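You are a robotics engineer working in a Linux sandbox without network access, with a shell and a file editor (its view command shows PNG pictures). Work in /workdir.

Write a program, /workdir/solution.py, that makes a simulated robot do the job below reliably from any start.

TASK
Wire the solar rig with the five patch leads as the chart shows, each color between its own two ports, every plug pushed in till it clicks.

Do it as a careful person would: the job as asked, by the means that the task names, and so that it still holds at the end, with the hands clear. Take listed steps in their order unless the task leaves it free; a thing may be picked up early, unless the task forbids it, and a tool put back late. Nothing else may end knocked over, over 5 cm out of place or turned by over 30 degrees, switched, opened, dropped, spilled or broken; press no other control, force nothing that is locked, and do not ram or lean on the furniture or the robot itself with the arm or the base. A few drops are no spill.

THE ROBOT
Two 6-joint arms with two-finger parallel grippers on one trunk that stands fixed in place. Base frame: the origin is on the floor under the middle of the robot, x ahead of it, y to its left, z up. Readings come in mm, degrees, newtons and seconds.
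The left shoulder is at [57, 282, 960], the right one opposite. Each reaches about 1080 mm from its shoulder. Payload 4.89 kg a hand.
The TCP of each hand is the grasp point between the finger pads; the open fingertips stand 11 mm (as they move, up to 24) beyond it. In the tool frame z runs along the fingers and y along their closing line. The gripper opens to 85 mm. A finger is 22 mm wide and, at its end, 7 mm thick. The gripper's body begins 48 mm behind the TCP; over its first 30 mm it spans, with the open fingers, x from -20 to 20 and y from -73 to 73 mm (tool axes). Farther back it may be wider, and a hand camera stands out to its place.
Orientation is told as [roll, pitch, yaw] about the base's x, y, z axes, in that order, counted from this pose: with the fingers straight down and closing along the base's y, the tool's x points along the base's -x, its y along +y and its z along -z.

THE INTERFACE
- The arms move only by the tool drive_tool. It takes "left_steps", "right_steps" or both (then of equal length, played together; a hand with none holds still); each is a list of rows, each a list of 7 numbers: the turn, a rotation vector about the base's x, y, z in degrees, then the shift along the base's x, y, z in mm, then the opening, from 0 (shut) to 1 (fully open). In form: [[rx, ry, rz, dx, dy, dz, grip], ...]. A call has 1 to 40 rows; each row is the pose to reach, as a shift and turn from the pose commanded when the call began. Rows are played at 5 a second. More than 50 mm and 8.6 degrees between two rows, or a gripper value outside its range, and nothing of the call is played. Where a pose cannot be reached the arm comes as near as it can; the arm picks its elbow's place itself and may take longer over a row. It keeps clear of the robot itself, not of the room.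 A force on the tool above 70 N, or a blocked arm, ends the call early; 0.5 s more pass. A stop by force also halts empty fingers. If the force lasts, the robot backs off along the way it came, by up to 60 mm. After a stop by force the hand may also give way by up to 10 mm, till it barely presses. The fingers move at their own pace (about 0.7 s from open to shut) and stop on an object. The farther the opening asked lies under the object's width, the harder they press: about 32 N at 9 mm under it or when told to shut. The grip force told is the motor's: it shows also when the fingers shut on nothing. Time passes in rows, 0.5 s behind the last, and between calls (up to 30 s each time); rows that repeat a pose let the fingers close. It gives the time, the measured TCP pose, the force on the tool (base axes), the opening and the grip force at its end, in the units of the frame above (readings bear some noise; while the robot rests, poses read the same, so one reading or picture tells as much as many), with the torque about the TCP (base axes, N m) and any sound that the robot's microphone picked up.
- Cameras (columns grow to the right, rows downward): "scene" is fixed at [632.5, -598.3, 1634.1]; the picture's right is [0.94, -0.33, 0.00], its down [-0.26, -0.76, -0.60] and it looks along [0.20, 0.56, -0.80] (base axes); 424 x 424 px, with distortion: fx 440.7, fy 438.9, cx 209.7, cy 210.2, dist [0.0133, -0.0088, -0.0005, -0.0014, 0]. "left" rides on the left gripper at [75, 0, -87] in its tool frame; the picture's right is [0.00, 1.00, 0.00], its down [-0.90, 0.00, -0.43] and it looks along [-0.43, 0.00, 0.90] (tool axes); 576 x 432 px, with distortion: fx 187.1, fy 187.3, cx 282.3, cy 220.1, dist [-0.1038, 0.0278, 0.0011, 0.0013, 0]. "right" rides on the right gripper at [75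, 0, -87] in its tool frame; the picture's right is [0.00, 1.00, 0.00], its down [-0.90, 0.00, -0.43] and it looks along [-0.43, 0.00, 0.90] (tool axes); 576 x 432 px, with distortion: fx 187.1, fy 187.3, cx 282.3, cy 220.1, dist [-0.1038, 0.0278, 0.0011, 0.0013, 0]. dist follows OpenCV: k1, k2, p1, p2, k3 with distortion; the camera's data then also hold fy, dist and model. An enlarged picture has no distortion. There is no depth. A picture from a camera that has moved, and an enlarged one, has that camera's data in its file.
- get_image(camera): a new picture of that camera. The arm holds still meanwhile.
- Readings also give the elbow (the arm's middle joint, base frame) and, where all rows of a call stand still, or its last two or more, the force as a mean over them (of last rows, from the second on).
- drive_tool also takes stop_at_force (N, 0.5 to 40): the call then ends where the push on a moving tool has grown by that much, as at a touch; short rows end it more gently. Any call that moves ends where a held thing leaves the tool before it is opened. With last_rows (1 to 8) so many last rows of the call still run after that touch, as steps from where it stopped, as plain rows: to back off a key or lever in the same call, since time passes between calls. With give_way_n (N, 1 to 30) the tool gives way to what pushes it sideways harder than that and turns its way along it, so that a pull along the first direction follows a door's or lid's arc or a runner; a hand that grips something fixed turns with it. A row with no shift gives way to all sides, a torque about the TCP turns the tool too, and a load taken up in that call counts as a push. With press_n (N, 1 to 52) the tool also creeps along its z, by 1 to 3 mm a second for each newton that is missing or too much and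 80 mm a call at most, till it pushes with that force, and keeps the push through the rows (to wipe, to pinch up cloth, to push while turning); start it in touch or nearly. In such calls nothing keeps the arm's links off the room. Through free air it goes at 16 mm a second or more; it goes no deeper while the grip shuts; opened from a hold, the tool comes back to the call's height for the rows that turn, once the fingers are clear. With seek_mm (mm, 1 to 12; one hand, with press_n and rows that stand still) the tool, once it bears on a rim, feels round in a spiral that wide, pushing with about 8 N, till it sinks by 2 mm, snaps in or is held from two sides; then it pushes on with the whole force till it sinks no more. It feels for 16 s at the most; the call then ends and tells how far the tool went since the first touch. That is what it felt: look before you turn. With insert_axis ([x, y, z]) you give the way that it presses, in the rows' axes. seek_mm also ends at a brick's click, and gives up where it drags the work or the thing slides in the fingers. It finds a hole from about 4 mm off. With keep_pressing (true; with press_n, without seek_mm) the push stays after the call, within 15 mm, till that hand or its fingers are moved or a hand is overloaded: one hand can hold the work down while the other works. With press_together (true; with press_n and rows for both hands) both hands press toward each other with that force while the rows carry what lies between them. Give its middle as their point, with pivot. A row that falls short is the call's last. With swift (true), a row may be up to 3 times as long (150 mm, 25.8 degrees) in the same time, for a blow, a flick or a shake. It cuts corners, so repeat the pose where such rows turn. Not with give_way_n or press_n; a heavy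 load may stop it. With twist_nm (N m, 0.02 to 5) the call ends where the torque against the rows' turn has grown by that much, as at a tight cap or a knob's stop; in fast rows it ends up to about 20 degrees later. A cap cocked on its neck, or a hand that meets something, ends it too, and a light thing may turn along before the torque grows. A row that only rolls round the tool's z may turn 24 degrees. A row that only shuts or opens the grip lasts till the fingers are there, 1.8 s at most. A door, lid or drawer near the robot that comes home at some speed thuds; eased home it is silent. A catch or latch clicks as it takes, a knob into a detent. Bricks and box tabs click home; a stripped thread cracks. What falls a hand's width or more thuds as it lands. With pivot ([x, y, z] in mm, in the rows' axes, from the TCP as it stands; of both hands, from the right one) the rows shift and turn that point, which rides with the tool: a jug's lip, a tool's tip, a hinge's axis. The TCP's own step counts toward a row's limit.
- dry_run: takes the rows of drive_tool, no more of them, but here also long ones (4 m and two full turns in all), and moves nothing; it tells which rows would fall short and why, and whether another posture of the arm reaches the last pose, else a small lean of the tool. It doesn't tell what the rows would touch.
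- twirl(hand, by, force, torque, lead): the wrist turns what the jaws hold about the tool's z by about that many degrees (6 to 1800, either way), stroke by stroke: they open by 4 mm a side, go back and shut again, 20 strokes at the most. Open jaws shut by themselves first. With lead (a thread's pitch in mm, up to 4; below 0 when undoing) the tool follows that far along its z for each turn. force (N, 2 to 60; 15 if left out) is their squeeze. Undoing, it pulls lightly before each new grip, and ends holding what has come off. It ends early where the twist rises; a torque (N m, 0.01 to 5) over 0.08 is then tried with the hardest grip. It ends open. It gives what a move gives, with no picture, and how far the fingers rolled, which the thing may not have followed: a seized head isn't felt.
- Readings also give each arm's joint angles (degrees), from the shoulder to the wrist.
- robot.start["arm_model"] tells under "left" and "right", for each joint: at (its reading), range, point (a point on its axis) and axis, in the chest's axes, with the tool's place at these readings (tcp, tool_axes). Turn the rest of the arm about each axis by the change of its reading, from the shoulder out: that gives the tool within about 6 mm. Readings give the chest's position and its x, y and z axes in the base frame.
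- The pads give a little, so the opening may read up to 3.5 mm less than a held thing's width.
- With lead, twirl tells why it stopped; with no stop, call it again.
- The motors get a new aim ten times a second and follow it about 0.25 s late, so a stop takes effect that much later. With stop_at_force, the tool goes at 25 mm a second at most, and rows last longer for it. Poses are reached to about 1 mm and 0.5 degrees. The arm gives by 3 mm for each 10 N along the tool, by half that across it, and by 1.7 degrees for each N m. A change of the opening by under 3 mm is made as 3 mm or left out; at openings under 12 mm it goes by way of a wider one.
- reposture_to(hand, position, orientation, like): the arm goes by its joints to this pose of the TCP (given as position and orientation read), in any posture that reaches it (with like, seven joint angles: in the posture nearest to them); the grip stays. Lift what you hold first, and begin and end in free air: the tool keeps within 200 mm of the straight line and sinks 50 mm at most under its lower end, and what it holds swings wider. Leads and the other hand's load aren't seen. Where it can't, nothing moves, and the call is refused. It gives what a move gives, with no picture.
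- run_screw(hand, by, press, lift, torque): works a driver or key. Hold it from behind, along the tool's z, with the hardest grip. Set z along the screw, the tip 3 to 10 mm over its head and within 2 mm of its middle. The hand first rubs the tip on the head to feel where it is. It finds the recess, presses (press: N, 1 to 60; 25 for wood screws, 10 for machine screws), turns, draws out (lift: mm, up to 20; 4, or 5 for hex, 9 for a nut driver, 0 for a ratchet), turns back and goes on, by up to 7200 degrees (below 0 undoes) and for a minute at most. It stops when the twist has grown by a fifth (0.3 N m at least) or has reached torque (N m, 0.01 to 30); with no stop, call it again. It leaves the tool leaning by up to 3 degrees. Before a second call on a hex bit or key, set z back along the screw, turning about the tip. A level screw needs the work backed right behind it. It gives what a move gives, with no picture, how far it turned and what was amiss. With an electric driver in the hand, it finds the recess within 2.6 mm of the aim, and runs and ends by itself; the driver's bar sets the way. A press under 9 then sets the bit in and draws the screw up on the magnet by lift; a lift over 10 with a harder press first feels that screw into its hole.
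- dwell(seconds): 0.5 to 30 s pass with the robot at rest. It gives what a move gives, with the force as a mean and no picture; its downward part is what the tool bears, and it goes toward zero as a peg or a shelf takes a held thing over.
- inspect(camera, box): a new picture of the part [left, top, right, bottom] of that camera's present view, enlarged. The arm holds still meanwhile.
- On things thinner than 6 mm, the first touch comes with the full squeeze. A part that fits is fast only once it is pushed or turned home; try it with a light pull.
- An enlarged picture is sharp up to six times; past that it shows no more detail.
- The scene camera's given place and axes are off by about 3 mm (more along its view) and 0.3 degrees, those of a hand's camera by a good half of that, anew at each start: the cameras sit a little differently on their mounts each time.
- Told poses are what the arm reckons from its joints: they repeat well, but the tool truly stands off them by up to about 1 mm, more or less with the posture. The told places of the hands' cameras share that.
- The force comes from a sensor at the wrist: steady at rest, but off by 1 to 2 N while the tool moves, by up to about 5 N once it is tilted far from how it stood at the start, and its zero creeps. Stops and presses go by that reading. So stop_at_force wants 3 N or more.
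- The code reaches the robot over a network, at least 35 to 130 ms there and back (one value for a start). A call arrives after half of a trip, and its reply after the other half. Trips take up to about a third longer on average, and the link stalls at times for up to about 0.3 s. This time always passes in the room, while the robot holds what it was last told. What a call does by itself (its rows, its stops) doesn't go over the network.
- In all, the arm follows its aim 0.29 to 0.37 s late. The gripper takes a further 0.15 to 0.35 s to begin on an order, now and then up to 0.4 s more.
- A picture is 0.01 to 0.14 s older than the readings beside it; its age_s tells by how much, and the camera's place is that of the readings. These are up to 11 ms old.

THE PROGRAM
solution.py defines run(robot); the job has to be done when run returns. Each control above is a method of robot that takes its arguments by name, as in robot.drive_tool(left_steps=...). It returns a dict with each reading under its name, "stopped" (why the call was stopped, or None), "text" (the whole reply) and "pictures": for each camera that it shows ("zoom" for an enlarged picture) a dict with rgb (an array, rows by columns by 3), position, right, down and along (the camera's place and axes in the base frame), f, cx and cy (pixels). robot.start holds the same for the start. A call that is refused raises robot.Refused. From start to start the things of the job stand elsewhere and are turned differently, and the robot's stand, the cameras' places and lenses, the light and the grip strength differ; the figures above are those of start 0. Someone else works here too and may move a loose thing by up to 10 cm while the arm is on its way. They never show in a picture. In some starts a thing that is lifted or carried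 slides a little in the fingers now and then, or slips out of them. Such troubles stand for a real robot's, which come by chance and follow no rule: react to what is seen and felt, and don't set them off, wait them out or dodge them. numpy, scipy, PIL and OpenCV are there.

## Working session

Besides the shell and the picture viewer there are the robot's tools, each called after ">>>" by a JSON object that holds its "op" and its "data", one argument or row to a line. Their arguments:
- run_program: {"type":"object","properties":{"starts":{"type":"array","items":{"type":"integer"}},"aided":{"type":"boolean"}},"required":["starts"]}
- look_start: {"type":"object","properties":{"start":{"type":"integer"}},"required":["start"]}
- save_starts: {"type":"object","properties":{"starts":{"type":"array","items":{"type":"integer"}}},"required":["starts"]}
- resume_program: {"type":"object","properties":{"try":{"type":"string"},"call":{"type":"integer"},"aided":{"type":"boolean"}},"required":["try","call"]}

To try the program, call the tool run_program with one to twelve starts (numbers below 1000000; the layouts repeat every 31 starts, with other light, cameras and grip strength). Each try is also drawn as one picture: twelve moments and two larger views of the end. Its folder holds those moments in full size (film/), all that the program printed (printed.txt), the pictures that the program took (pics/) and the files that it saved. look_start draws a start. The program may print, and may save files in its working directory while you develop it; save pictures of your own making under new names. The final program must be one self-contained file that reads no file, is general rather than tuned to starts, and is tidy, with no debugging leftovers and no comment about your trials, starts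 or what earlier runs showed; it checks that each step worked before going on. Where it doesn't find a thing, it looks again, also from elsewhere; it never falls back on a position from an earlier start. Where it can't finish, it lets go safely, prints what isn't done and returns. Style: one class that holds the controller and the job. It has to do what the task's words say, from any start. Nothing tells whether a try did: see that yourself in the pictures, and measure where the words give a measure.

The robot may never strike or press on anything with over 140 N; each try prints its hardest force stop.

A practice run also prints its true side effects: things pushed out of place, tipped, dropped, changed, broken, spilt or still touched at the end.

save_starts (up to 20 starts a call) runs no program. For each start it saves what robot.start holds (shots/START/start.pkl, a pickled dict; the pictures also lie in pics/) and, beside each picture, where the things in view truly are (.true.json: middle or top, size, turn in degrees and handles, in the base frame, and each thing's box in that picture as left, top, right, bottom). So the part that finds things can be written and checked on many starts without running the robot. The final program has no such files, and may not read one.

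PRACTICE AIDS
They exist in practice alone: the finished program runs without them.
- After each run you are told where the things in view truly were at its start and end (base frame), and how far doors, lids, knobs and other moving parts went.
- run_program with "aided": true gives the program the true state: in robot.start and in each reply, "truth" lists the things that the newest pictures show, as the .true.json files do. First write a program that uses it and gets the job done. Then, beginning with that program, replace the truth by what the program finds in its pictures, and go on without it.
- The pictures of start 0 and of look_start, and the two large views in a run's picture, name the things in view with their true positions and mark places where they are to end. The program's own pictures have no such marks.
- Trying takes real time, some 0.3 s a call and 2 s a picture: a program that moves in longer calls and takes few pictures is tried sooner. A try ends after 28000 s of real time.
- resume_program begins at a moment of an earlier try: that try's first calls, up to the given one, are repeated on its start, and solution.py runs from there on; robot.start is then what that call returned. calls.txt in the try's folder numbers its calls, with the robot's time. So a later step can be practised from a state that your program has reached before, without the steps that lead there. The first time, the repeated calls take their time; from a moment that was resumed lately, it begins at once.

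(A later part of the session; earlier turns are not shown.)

View /workdir/v/s.png

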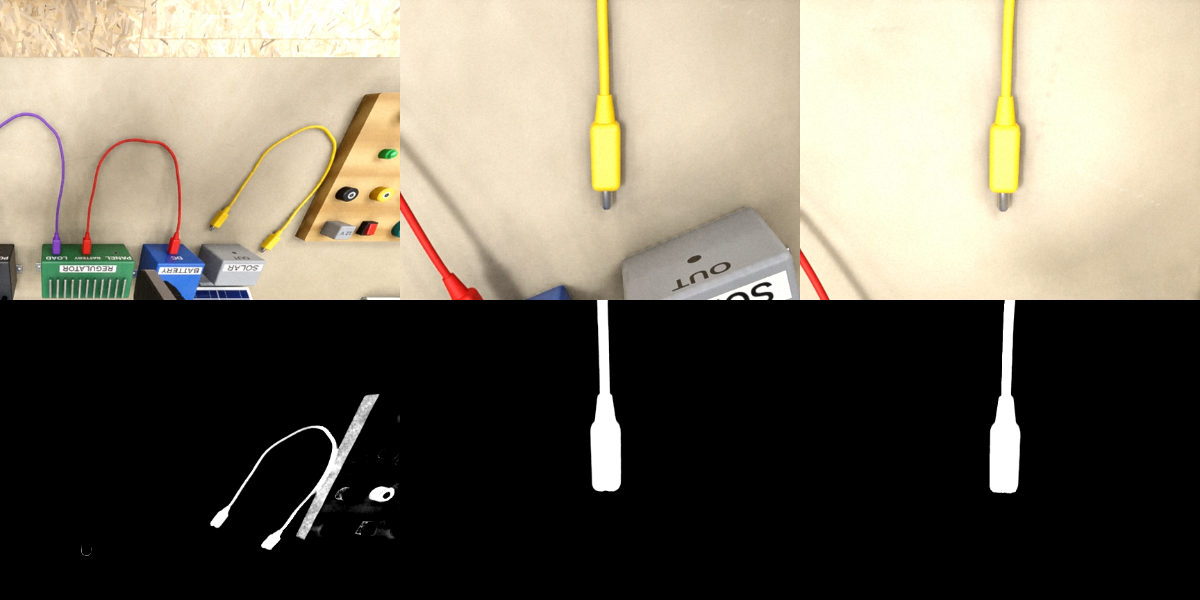

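```bash
cd /workdir && wc -l main.py solution.py && cat main.py | sed -n 1,420p
```

```text
  972 main.py
  938 solution.py
 1910 total
"""Wires the solar rig: ten plugs, found by sight, each pushed into its port till it clicks.

Lengths are mm, angles degrees, forces N.  Poses are 4 x 4 matrices, in these frames:
  rig   origin midway along the row of ports; x into the devices, y to the left, z up
  plug  origin in the middle of its body; x toward the metal tip, z up
A step that does not work out raises RuntimeError; the job then lets go and looks again.
"""
from collections import namedtuple

import cv2
import numpy as np
from numpy.linalg import inv, norm
from scipy.ndimage import distance_transform_edt, gaussian_filter, map_coordinates
from scipy.optimize import least_squares
from scipy.spatial.transform import Rotation

Picture = namedtuple("Picture", "rgb white pose f center dist")
Shape = namedtuple("Shape", "width height tip hole")
Job = namedtuple("Job", "plug port covered")

JACK = Shape(13, 13, 10, (6.7, 6.7))
LAN = Shape(15, 13, 13, (12.9, 9.2))
USB = Shape(17, 11, 9, (13.2, 5.7))
BODY, BOOT = 14, 24         # from a plug's middle to its body's ends and to its boot's end
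CORD = 4                    # a cord's thickness

# The chart: each color's kind of plug and its two ports, the left one first.
CHART = {
    "yellow": (JACK, "SOLAR OUT", "REGULATOR PANEL"),
    "red": (JACK, "BATTERY DC", "REGULATOR BATTERY"),
    "purple": (JACK, "REGULATOR LOAD", "ROUTER POWER"),
    "blue": (LAN, "ROUTER LAN", "CAMERA LAN"),
    "green": (USB, "ROUTER USB", "LOGGER USB"),
}
SHAPE_OF = {color: row[0] for color, row in CHART.items()}
COLOR_OF = {port: color for color, row in CHART.items() for port in row[1:]}

# The rig: where the ports lie along it, and the colored fronts by which it is found.
PORT_Y = {"SOLAR OUT": 350, "BATTERY DC": 245, "REGULATOR PANEL": 150, "REGULATOR BATTERY": 100,
          "REGULATOR LOAD": 50, "ROUTER POWER": -50, "ROUTER LAN": -100, "ROUTER USB": -150,
          "CAMERA LAN": -245, "LOGGER USB": -350}
PORT_HEIGHT = 36
RIG_HALF_LENGTH = 390
BENCH_FRONT = 280           # from the ports to the bench's front edge
BENCH_HEIGHT = 740          # a first guess, refined by sighting the ports
FRONTS = {"blue": (209, 281), "green": (26, 174), "orange": (-384, -316)}

# Each color's hue, the hue's half width and the least saturation, with the bench taken as grey.
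HUES = {"yellow": (53, 21, 0.34), "red": (359, 17, 0.2), "purple": (264, 19, 0.2),
        "blue": (223, 19, 0.2), "green": (140, 30, 0.2), "orange": (26, 14, 0.2)}
BENCH_TINT = np.array([1.0, 0.95, 0.83])

SIDES = {"left": 1, "right": -1}
FINGER = 24                 # from the TCP to the tips of nearly shut fingers
LEAN = 12                   # the hand leans back by this, to stay clear of the devices
STANDOFF = 17               # from a plug's tip to its port while both are sighted
ARM_STIFFNESS = 3.6         # N per mm
GENTLE = 12                 # the most that a cord is pulled with
MAX_SETBACKS = 17           # a port is given up after so many failed tries
X, Y, Z = np.eye(3)
P, R = np.s_[:3, 3], np.s_[:3, :3]      # a pose's place and its axes


def dbg(*items):
    with open("log.txt", "a") as file:
        print(*[np.round(v, 1 if np.ndim(v) else 2) if isinstance(v, (float, np.ndarray, np.floating)) else v for v in items], file=file)


# -------------------------------------------------------------------- geometry

def frame(place, axes):
    matrix = np.eye(4)
    matrix[P], matrix[R] = place, axes
    return matrix


def pose(x=0.0, y=0.0, z=0.0, roll=0.0, pitch=0.0, yaw=0.0):
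    return frame([x, y, z], Rotation.from_euler("xyz", [roll, pitch, yaw], True).as_matrix())


def tool_pose(*args, **kwargs):
    """A pose of the tool, its angles counted from fingers straight down."""
    return pose(*args, **kwargs) @ pose(pitch=180)


def shifted(start, by):
    return frame(start[P] + by, start[R])


def nudged(start, x):
    """A pose shifted by x[:3] and turned by the rotation vector x[3:], in its own axes."""
    return start @ frame(x[:3], Rotation.from_rotvec(x[3:], True).as_matrix())


def angles(matrix):
    return Rotation.from_matrix(matrix[R]).as_euler("xyz", True)


def apply(matrix, points):
    return matrix[P] + np.asarray(points, float) @ matrix[R].T


def unit(v):
    return v / norm(v, axis=-1, keepdims=True)


def cone(x0, r0, x1, r1):
    t = np.linspace(0, 2 * np.pi, 40, endpoint=False)
    return np.concatenate([np.stack([np.full(40, x), r * np.cos(t), r * np.sin(t)], -1)
                           for x, r in ((x0, r0), (x1, r1))])


def plug_hulls(shape):
    """Surface points of a plug's convex parts: rounded body, boot and the start of the cord."""
    a, b = np.meshgrid(*[np.linspace(0, np.pi / 2, 7)] * 2)
    corner = 3 * np.stack([np.cos(a) * np.cos(b), np.cos(a) * np.sin(b), np.sin(a)], -1)
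    corner = corner.reshape(-1, 3) + [BODY - 3, shape.width / 2 - 3, shape.height / 2 - 3]
    body = [corner * [i, j, k] for i in (-1, 1) for j in (-1, 1) for k in (-1, 1)]
    return (np.concatenate(body), cone(-BODY, 4.5, -BOOT, 3.0),
            cone(-BOOT, CORD / 2, -BOOT - 12, CORD / 2))


# -------------------------------------------------------------------- vision

def project(pic, points):
    local = apply(inv(pic.pose), points)
    depth = np.maximum(local[..., 2], 1.0)
    x, y = np.clip(local[..., 0] / depth, -3, 3), np.clip(local[..., 1] / depth, -3, 3)
    k1, k2, p1, p2, k3 = pic.dist
    r2 = x * x + y * y
    gain = 1 + r2 * (k1 + r2 * (k2 + r2 * k3))
    bent = [x * gain + 2 * p1 * x * y + p2 * (r2 + 2 * x * x),
            y * gain + p1 * (r2 + 2 * y * y) + 2 * p2 * x * y]
    return np.stack(bent, -1) * pic.f + pic.center


def sample(pic, image, points):
    """The image's values where a grid of points appears in the picture."""
    uv = project(pic, points).astype(np.float32)
    return cv2.remap(image, uv[..., 0], uv[..., 1], cv2.INTER_LINEAR)


def color_share(pic, color):
    """How surely each pixel has this color, from 0 to 1.

    Where the picture is overexposed, one clipped channel shifts the hue and a second pales it.
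    """
    rgb = cv2.GaussianBlur(pic.rgb, (0, 0), 0.65)
    clipped = np.sort(np.clip((rgb / pic.white - 0.86) / 0.1, 0, 1), -1)
    rgb = np.where(clipped[..., 1:2] > 0, np.minimum(rgb, 255), rgb)
    hue = cv2.cvtColor(rgb / 255, cv2.COLOR_RGB2HSV)[..., 0]
    middle, half, least = HUES[color]
    off = abs((hue - middle + 180) % 360 - 180) / (1 + clipped[..., 2] / 2)
    high, low = rgb.max(-1), rgb.min(-1)
    saturation = (high - low) / (high + 12) * (1 + 2 * clipped[..., 1])
    return np.clip((saturation - least) / 0.25, 0, 1) * np.clip((1.3 - off / half) / 0.6, 0, 1)


def match_rig(pic, height):
    """The rig's pose that lays its colored fronts best on the picture, and how well."""
    probes = {}
    for color, (right, left) in FRONTS.items():
        ys = np.linspace(right + 6, left - 6, 5)
        on = [(0, y, z) for y in ys for z in (-27, -12)]
        off = [(-14, y, -PORT_HEIGHT) for y in ys]
        off += [(-2, y, -30) for y in (right - 14, left + 14) for _ in range(2)]
        probes[color] = np.array(on), np.array(off)
    shares = {color: color_share(pic, color) for color in FRONTS}
    best, score = np.array([850.0, 0, 0]), 0
    for span, step, blur in ((240, 12, 2.4), (21, 3, 1.0)):
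        shifts = np.arange(-span, span + 1, step)
        xs, ys = np.meshgrid(best[0] + shifts, best[1] + shifts)
        places = np.stack([xs, ys, 0 * xs + height], -1).reshape(-1, 1, 3)
        soft = {color: cv2.GaussianBlur(share, (0, 0), blur) for color, share in shares.items()}
        results = []
        for yaw in best[2] + shifts / 6:
            scores = 0
            for color, (on, off) in probes.items():
                for sign, points in ((1, on), (-1, off)):
                    spots = places + apply(pose(yaw=yaw), points)
                    scores = scores + sign * sample(pic, soft[color], spots).mean(1) / len(probes)
            results.append((scores.max(), *places[scores.argmax(), 0, :2], yaw))
        score, *best = max(results)
    return pose(best[0], best[1], height, yaw=best[2]), score


def find_port(pic, expected, shape, search):
    """Finds a port's light rim on the devices' front, near the expected pose; None if unseen."""
    step, (a, b) = 0.1, np.array(shape.hole) / 2

    def grid(margin):
        ny, nz = round((a + 1 + margin) / step), round((b + 1 + margin) / step)
        return np.meshgrid(np.arange(-ny, ny + 1) * step, np.arange(-nz, nz + 1) * step)

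    y, z = grid(0)
    out = np.hypot(y, z) - a if shape is JACK else np.maximum(abs(y) - a, abs(z) - b)
    pixel = norm(expected[P] - pic.pose[P]) / pic.f[0]
    rim = gaussian_filter(np.float32((out > 0) & (out < 0.7)), 0.9 * pixel / step)
    y, z = grid(search)
    front = sample(pic, pic.rgb.min(-1), apply(expected, np.stack([0 * y, y, z], -1)))
    grain = np.float32(np.cos(37 * y + 53 * z))     # keeps a blank front from matching
    match = cv2.matchTemplate(front + grain, rim, cv2.TM_CCOEFF_NORMED, mask=np.float32(out < 0.4))
    match = np.nan_to_num(match, posinf=0, neginf=0)
    row, column = np.unravel_index(match.argmax(), match.shape)
    if match.max() < 0.8:
        return None
    return apply(expected, [0, column * step - search, row * step - search])


def outline(pic, plug, points, gap):
    """Points evenly spaced along a convex part's silhouette, their outward normals, its polygon."""
    uv = project(pic, apply(plug, points)).astype(np.float32)
    order = cv2.convexHull(uv, returnPoints=False)[:, 0]
    order = np.append(order, order[0])
    sides = np.diff(uv[order], axis=0)
    run = np.r_[0, np.cumsum(norm(sides, axis=1))]
    at = np.arange(0, run[-1] - 1e-3, gap)
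    side = np.searchsorted(run, at, side="right") - 1
    part = ((at - run[side]) / (run[side + 1] - run[side]))[:, None]
    spots = points[order[side]] * (1 - part) + points[order[side + 1]] * part
    normals = unit(sides[side][:, ::-1] * [1, -1])
    normals *= np.sign(((uv[order[side]] - uv.mean(0)) * normals).sum(1))[:, None]
    return spots, normals, uv[order]


def color_edges(pic, share, uv, normals, reach, width):
    """How far along each normal the color ends, in pixels, and whether it ends there at all."""
    def along(image, offsets):
        at = uv[:, None] + offsets[..., None] * normals[:, None]
        return map_coordinates(image, [at[..., 1], at[..., 0]], order=1, cval=np.nan)

    k = int(2 * width)
    t = np.arange(-reach - width, reach + width + 0.01, 0.5)
    total = np.pad(np.cumsum(along(share, t[None]), 1), ((0, 0), (1, 0)))
    drop = np.nan_to_num(2 * total[:, k:-k] - total[:, :-2 * k] - total[:, 2 * k:]) / k
    t = t[k:len(t) - k + 1] - 0.25
    best = (drop * (1 - 0.3 * (t / reach) ** 2)).argmax(1)
    across = t[best, None] + np.arange(-3, 3.01, 0.25)
    rgb = np.nan_to_num(np.stack([along(pic.rgb[..., i], across) for i in range(3)], -1))
    inner, outer = rgb[:, :3].mean(1, keepdims=True), rgb[:, -3:].mean(1, keepdims=True)
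    mix = ((rgb - outer) * (inner - outer)).sum(-1) / (((inner - outer) ** 2).sum(-1) + 1e-6)
    return t[best] + (np.clip(mix, 0, 1).mean(1) - 0.5) * 6.25, drop[np.arange(len(uv)), best] > 0.5


def fit_plug(pic, color, guess, spread, held=False):
    """Fits a plug's outline to a picture; gives its pose and the part of the outline that agrees.

    spread is the doubt in the guess along and about its axes.  The flanks of a held plug are
    left out, since the pads mirror its color.
    """
    hulls, share = plug_hulls(SHAPE_OF[color]), color_share(pic, color)
    scale = pic.f[0] / max(apply(inv(pic.pose), guess[P])[2], 30)
    x, spread = np.zeros(6), np.asarray(spread, float)
    for reach in (3, 3, 1.5, 0.7, 0.4):
        plug = nudged(guess, x)
        parts = [outline(pic, plug, hull, gap * scale) for hull, gap in zip(hulls, (0.6, 0.3, 9))]
        spots, normals = [], []
        for part in parts[:2]:
            keep = np.all([[cv2.pointPolygonTest(other[2], tuple(uv), True) < -0.35 * scale
                            for uv in project(pic, apply(plug, part[0]))]
                           for other in parts if other is not part], 0)
            if held:
                keep &= (part[0][:, 0] < 3.2 - BODY) | (part[0][:, 0] > BODY - 2.4)
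            spots.append(part[0][keep])
            normals.append(part[1][keep])
        spots, normals = np.concatenate(spots), np.concatenate(normals)
        uv = project(pic, apply(plug, spots))
        offsets, found = color_edges(pic, share, uv, normals, max(reach * scale, 2),
                                     max(0.4 * scale, 2))
        edges = uv + offsets[:, None] * normals

        def misses(x):
            gaps = project(pic, apply(nudged(guess, x), spots)) - edges
            return (gaps * normals).sum(1)[found] / scale

        def costs(x):
            miss = misses(x) / (reach / 4)
            return np.r_[np.sign(miss) * np.sqrt(np.log1p(miss ** 2)) * reach / 1.2, x / spread]

        x = least_squares(costs, x, x_scale=spread, max_nfev=25).x
    return nudged(guess, x), (abs(misses(x)) < 0.3).sum() / max(len(spots), 1)


def merge_fits(pics, plugs):
    """One pose from fits in several pictures, each trusted least along its line of sight."""
    rays = [unit(plug[P] - pic.pose[P]) for pic, plug in zip(pics, plugs)]
    weights = [np.eye(3) - 0.92 * np.outer(ray, ray) for ray in rays]
    place = inv(sum(weights)) @ sum(weight @ plug[P] for weight, plug in zip(weights, plugs))
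    return frame(place, Rotation.from_matrix([plug[R] for plug in plugs]).mean().as_matrix())


def trace_cord(share, start, heading, length):
    """Follows a cord on a map of its color, bridging gaps; gives a point for every 5 mm."""
    turns = np.radians([-20, -12, -5, 0, 5, 12, 20])
    soft = cv2.GaussianBlur(np.float32(share), (0, 0), 1.2)
    paths, headings, scores = np.array([[start]], float), np.radians([heading]), np.zeros(1)
    for _ in range(length // 5):
        parents = np.repeat(np.arange(len(paths)), len(turns))
        headings = (headings[:, None] + turns).ravel()
        ends = paths[parents, -1] + 5 * np.stack([np.cos(headings), np.sin(headings)], -1)
        scores = (scores[:, None] - 1.5 * turns ** 2).ravel()
        scores += map_coordinates(soft, ends.T[::-1], order=1)
        order = np.argsort(-scores)
        cells = np.round(np.c_[ends / 1.5, headings / 0.15])[order]
        keep = order[np.sort(np.unique(cells, axis=0, return_index=True)[1])[:300]]
        paths = np.concatenate([paths[parents[keep]], ends[keep, None]], 1)
        headings, scores = headings[keep], scores[keep]
    return paths[0]


class SolarRigJob:
    """Drives the two arms, one at a time, and does the wiring."""

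    def __init__(self, robot):
        self.robot = robot
        self.now = dict(robot.start)
        self.hand = "right"
        self.grips = dict.fromkeys(SIDES, 1.0)
        self.tints = dict.fromkeys((*SIDES, "scene"), BENCH_TINT)
        self.mount_errors = dict.fromkeys(self.tints, np.zeros(6))
        self.lenses = {}            # each hand's camera, in its tool's frame
        for hand in SIDES:
            told = self.picture(robot.start["pictures"][hand], hand)
            self.lenses[hand] = told._replace(pose=inv(self.tool(hand)) @ told.pose)
        self.rigs = {}              # the rig's pose as each hand has measured it
        self.seated = set()         # the ports whose plugs have clicked
        self.setbacks = dict.fromkeys(PORT_Y, 0)
        self.holding = None         # the color in the fingers
        self.held = None            # the held plug's pose in the tool's frame ...
        self.held_looks = None      # ... and the same as the camera alone makes it out
        self.clicked = False

    # ---------------------------------------------------------------- arms

    def read(self, name, hand=None):
        return np.array(self.now[f"{hand or self.hand}_{name}"], float)

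    def tool(self, hand=None):
        return tool_pose(*self.read("position", hand), *self.read("orientation", hand))

    @property
    def rig(self):
        return self.rigs[self.hand]

    def on_rig(self, point):
        return apply(inv(self.rig), point)

    def port(self, name):
        return self.rig @ pose(y=PORT_Y[name])

    def offset(self, goal):
        """The turn and the shift that bring the tool to a pose."""
        here = self.tool()
        return np.r_[Rotation.from_matrix(goal[R] @ here[R].T).as_rotvec(True), goal[P] - here[P]]

    def play(self, steps, opening=None, **options):
        """Plays turns and shifts with the working hand; gives why it was stopped, if it was."""
        grip = self.grips[self.hand] if opening is None else opening / 85
        rows = [[*map(float, step), grip] for step in steps]
        try:
            self.now = self.robot.drive_tool(**{f"{self.hand}_steps": rows}, **options)
        except self.robot.Refused as refusal:
            raise RuntimeError(f"a move was refused: {refusal}") from refusal
        self.grips[self.hand] = grip
        self.clicked |= any(sound in str(self.now.get("heard")) for sound in ("snap", "click"))
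        if self.now.get("heard") or (self.now["stopped"] and options.get("stop_at_force") != 4): dbg("   heard/stopped", self.now["clock"], self.now.get("heard"), self.now["stopped"])
        return self.now["stopped"]

    def reaches(self, *goals):
        """Whether the working hand can go through these poses."""
        rows = [[*self.offset(goal).tolist(), 1.0] for goal in goals]
        try:
            return "fall short" not in self.robot.dry_run(**{f"{self.hand}_steps": rows})["text"]
        except self.robot.Refused:
            return False

    def steps_to(self, goal, step):
        way = self.offset(goal)
        count = max(norm(way[3:]) / step, norm(way[:3]) / min(8, step / 4), 1)
        return np.linspace(0, way, min(int(np.ceil(count)), 40) + 1)[1:]

    def move(self, goal, opening=None, step=45, limit=None):
        """Goes straight to a pose; with a limit, slowly and against no more than that force."""
        options = {"stop_at_force": limit} if limit else {}
        stopped = self.play(self.steps_to(goal, step), opening, **options)
        if stopped or norm(self.tool()[P] - goal[P]) > 12:
            raise RuntimeError(f"the {self.hand} hand fell short: {stopped or 'out of reach'}")

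    def feel(self, goal):
        """Goes toward a pose till the hand touches something."""
        self.play(self.steps_to(goal, 5), stop_at_force=4)

    def settle(self, goal):
        """Goes to a nearby pose and corrects what is left."""
        for _ in range(4):
            self.move(goal, step=12)
            if norm(self.tool()[P] - goal[P]) < 0.6:
                return

    def set_opening(self, opening):
        self.play(np.zeros((2, 6)), opening)

    def rise(self):
        """Lifts the hand off the work; it slants so that a cord caught on it goes slack."""
        x, _, z = self.on_rig(self.tool()[P])
        if z < 70:
            self.move(self.tool() @ pose(z=-20), step=20, limit=GENTLE)
            way = self.rig[R] @ [np.clip(-60 - x, -15, 80), 0, 90 - z]
            self.move(shifted(self.tool(), way), step=20, limit=GENTLE)

    def travel(self, goal, opening=None):
        """Goes to a pose above the work."""
        if self.hand in self.rigs:
            self.rise()
        self.move(goal, opening)

    def park(self):
        self.travel(tool_pose(470, 560 * SIDES[self.hand], 1100))

    def use(self, hand):
```

```bash
cd /workdir && cat t25.py && echo ------- && cat t23.py
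```

```text
import pickle,sys
from t23 import *
C=pickle.load(open('v/close.pkl','rb'))
def v1(rgb,color):
    rgb=cv2.GaussianBlur(rgb,(0,0),0.65)
    glare=np.clip((np.sort(rgb,-1)[...,1]-215)/25,0,1)
    clipped=np.clip((rgb.max(-1)-240)/25,0,1)
    hue=cv2.cvtColor((np.minimum(rgb,255) if color=='yellow' else rgb)/255,cv2.COLOR_RGB2HSV)[...,0]
    middle,half,least=m.HUES[color]
    off=abs((hue-middle+180)%360-180)/(half*(1+0.5*clipped))
    high,low=np.minimum(rgb.max(-1),255),rgb.min(-1)
    sat=(high-low)/(high+12)*(1+2*glare)
    return np.clip((sat-least)/0.25,0,1)*np.clip((1.3-off)/0.6,0,1)
def v2(rgb,color):
    rgb=cv2.GaussianBlur(rgb,(0,0),0.65)
    glare=np.clip((np.sort(rgb,-1)[...,1]-215)/25,0,1)
    hue=cv2.cvtColor((np.minimum(rgb,255) if color=='yellow' else rgb)/255,cv2.COLOR_RGB2HSV)[...,0]
    middle,half,least=m.HUES[color]
    off=abs((hue-middle+180)%360-180)/half
    high,low=np.minimum(rgb.max(-1),255),rgb.min(-1)
    sat=(high-low)/(high+12)*(1+2*glare)
    return np.clip((sat-least)/0.25,0,1)*np.clip((1.3-off)/0.6,0,1)
def one(c):
    cv2.setNumThreads(1)
    base=np.median(cv2.imread(c[0])[...,2]); out=[]
    for t in (base,255,310,370):
        for v in (v2,v1):
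            m.color_share=v; out.append(look(m,*c,t/base))
    return c[1],base,out
if __name__=='__main__':
    res=Pool(2).map(one,C)
    for color in m.CHART:
        A=np.array([r[2] for r in res if r[0]==color])
        print(color,len(A),'fails',((A[...,0]<0.5)|(A[...,1]>2)).sum(0),'p90 err',np.round(np.percentile(A[...,1],90,axis=0),1))
-------
"""Replays close looks of logged runs under changed exposure; old vs new colour mask."""
import sys,importlib.util
from rp import *
from multiprocessing import Pool
m.dbg=lambda *a:None
spec=importlib.util.spec_from_file_location('old','final_v7.py'); old=importlib.util.module_from_spec(spec); spec.loader.exec_module(old)
def cases(run):
    L=open(run+'/log.txt').read().splitlines(); st={}; out=[]
    for i,l in enumerate(L):
        w=l.split()
        if w[0]=='state': st[w[1]]=[np.array(v) for v in eval(l[len('state '+w[1]):])]
        if w[0]=='==':
            c=[x for x in L[i+1:i+6] if x.startswith('close')]
            if not c or float(c[0].split()[-1])<0.9: continue
            v=[float(x) for x in re.findall(r'-?\d+\.?\d*',c[0])]
            f=[x for x in pics_between(run,float(w[-1])+0.2,float(w[-1])+15) if 560<json.load(open(x[:-4]+'.json'))['f']<800][0]
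            out.append((f,m.COLOR_OF[' '.join(w[1:-2])],st[w[-2]],v))
    return out
def look(mod,f,color,st,v,gain):
    pic=load(f,st[1],1); pic=pic._replace(rgb=np.float32(np.minimum(pic.rgb*gain,255)/st[2]),white=np.float32(255/st[2]))
    j=mod.SolarRigJob.__new__(mod.SolarRigJob); j.hand='left'; j.seated=set(); j.rigs={'left':st[0]}
    low=np.round(j.on_rig(v[:3])[:2])-70
    sp=j.spot_plugs(pic,j.color_map([pic],color,low,low+140),m.SHAPE_OF[color],low)
    if not sp: return 0,99
    g=min(sp,key=lambda p:np.linalg.norm(p[:3,3]-v[:3]))
    p,a=mod.fit_plug(pic,color,g,[3,3,1.5,4,3,8])
    return a,np.linalg.norm(p[:2,3]-v[:2])
def one(c):
    cv2.setNumThreads(1)
    base=np.median(cv2.imread(c[0])[...,2])
    return c[1],base,[look(mod,*c,t/base) for t in (base,255,310,370) for mod in (old,m)]
if __name__=='__main__':
    C=[c for r in sorted(glob.glob('runs/02[25]_*')) for c in cases(r)][::2]
    import pickle; pickle.dump(C,open('v/close.pkl','wb'))
    res=Pool(2).map(one,C)
    print('bench red level',np.percentile([r[1] for r in res],[0,5,50,95,100]))
    for color in m.CHART:
        A=np.array([r[2] for r in res if r[0]==color])
        print(color,len(A),'fails',((A[...,0]<0.5)|(A[...,1]>2)).sum(0),'p90 err',np.round(np.percentile(A[...,1],90,axis=0),1))
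```

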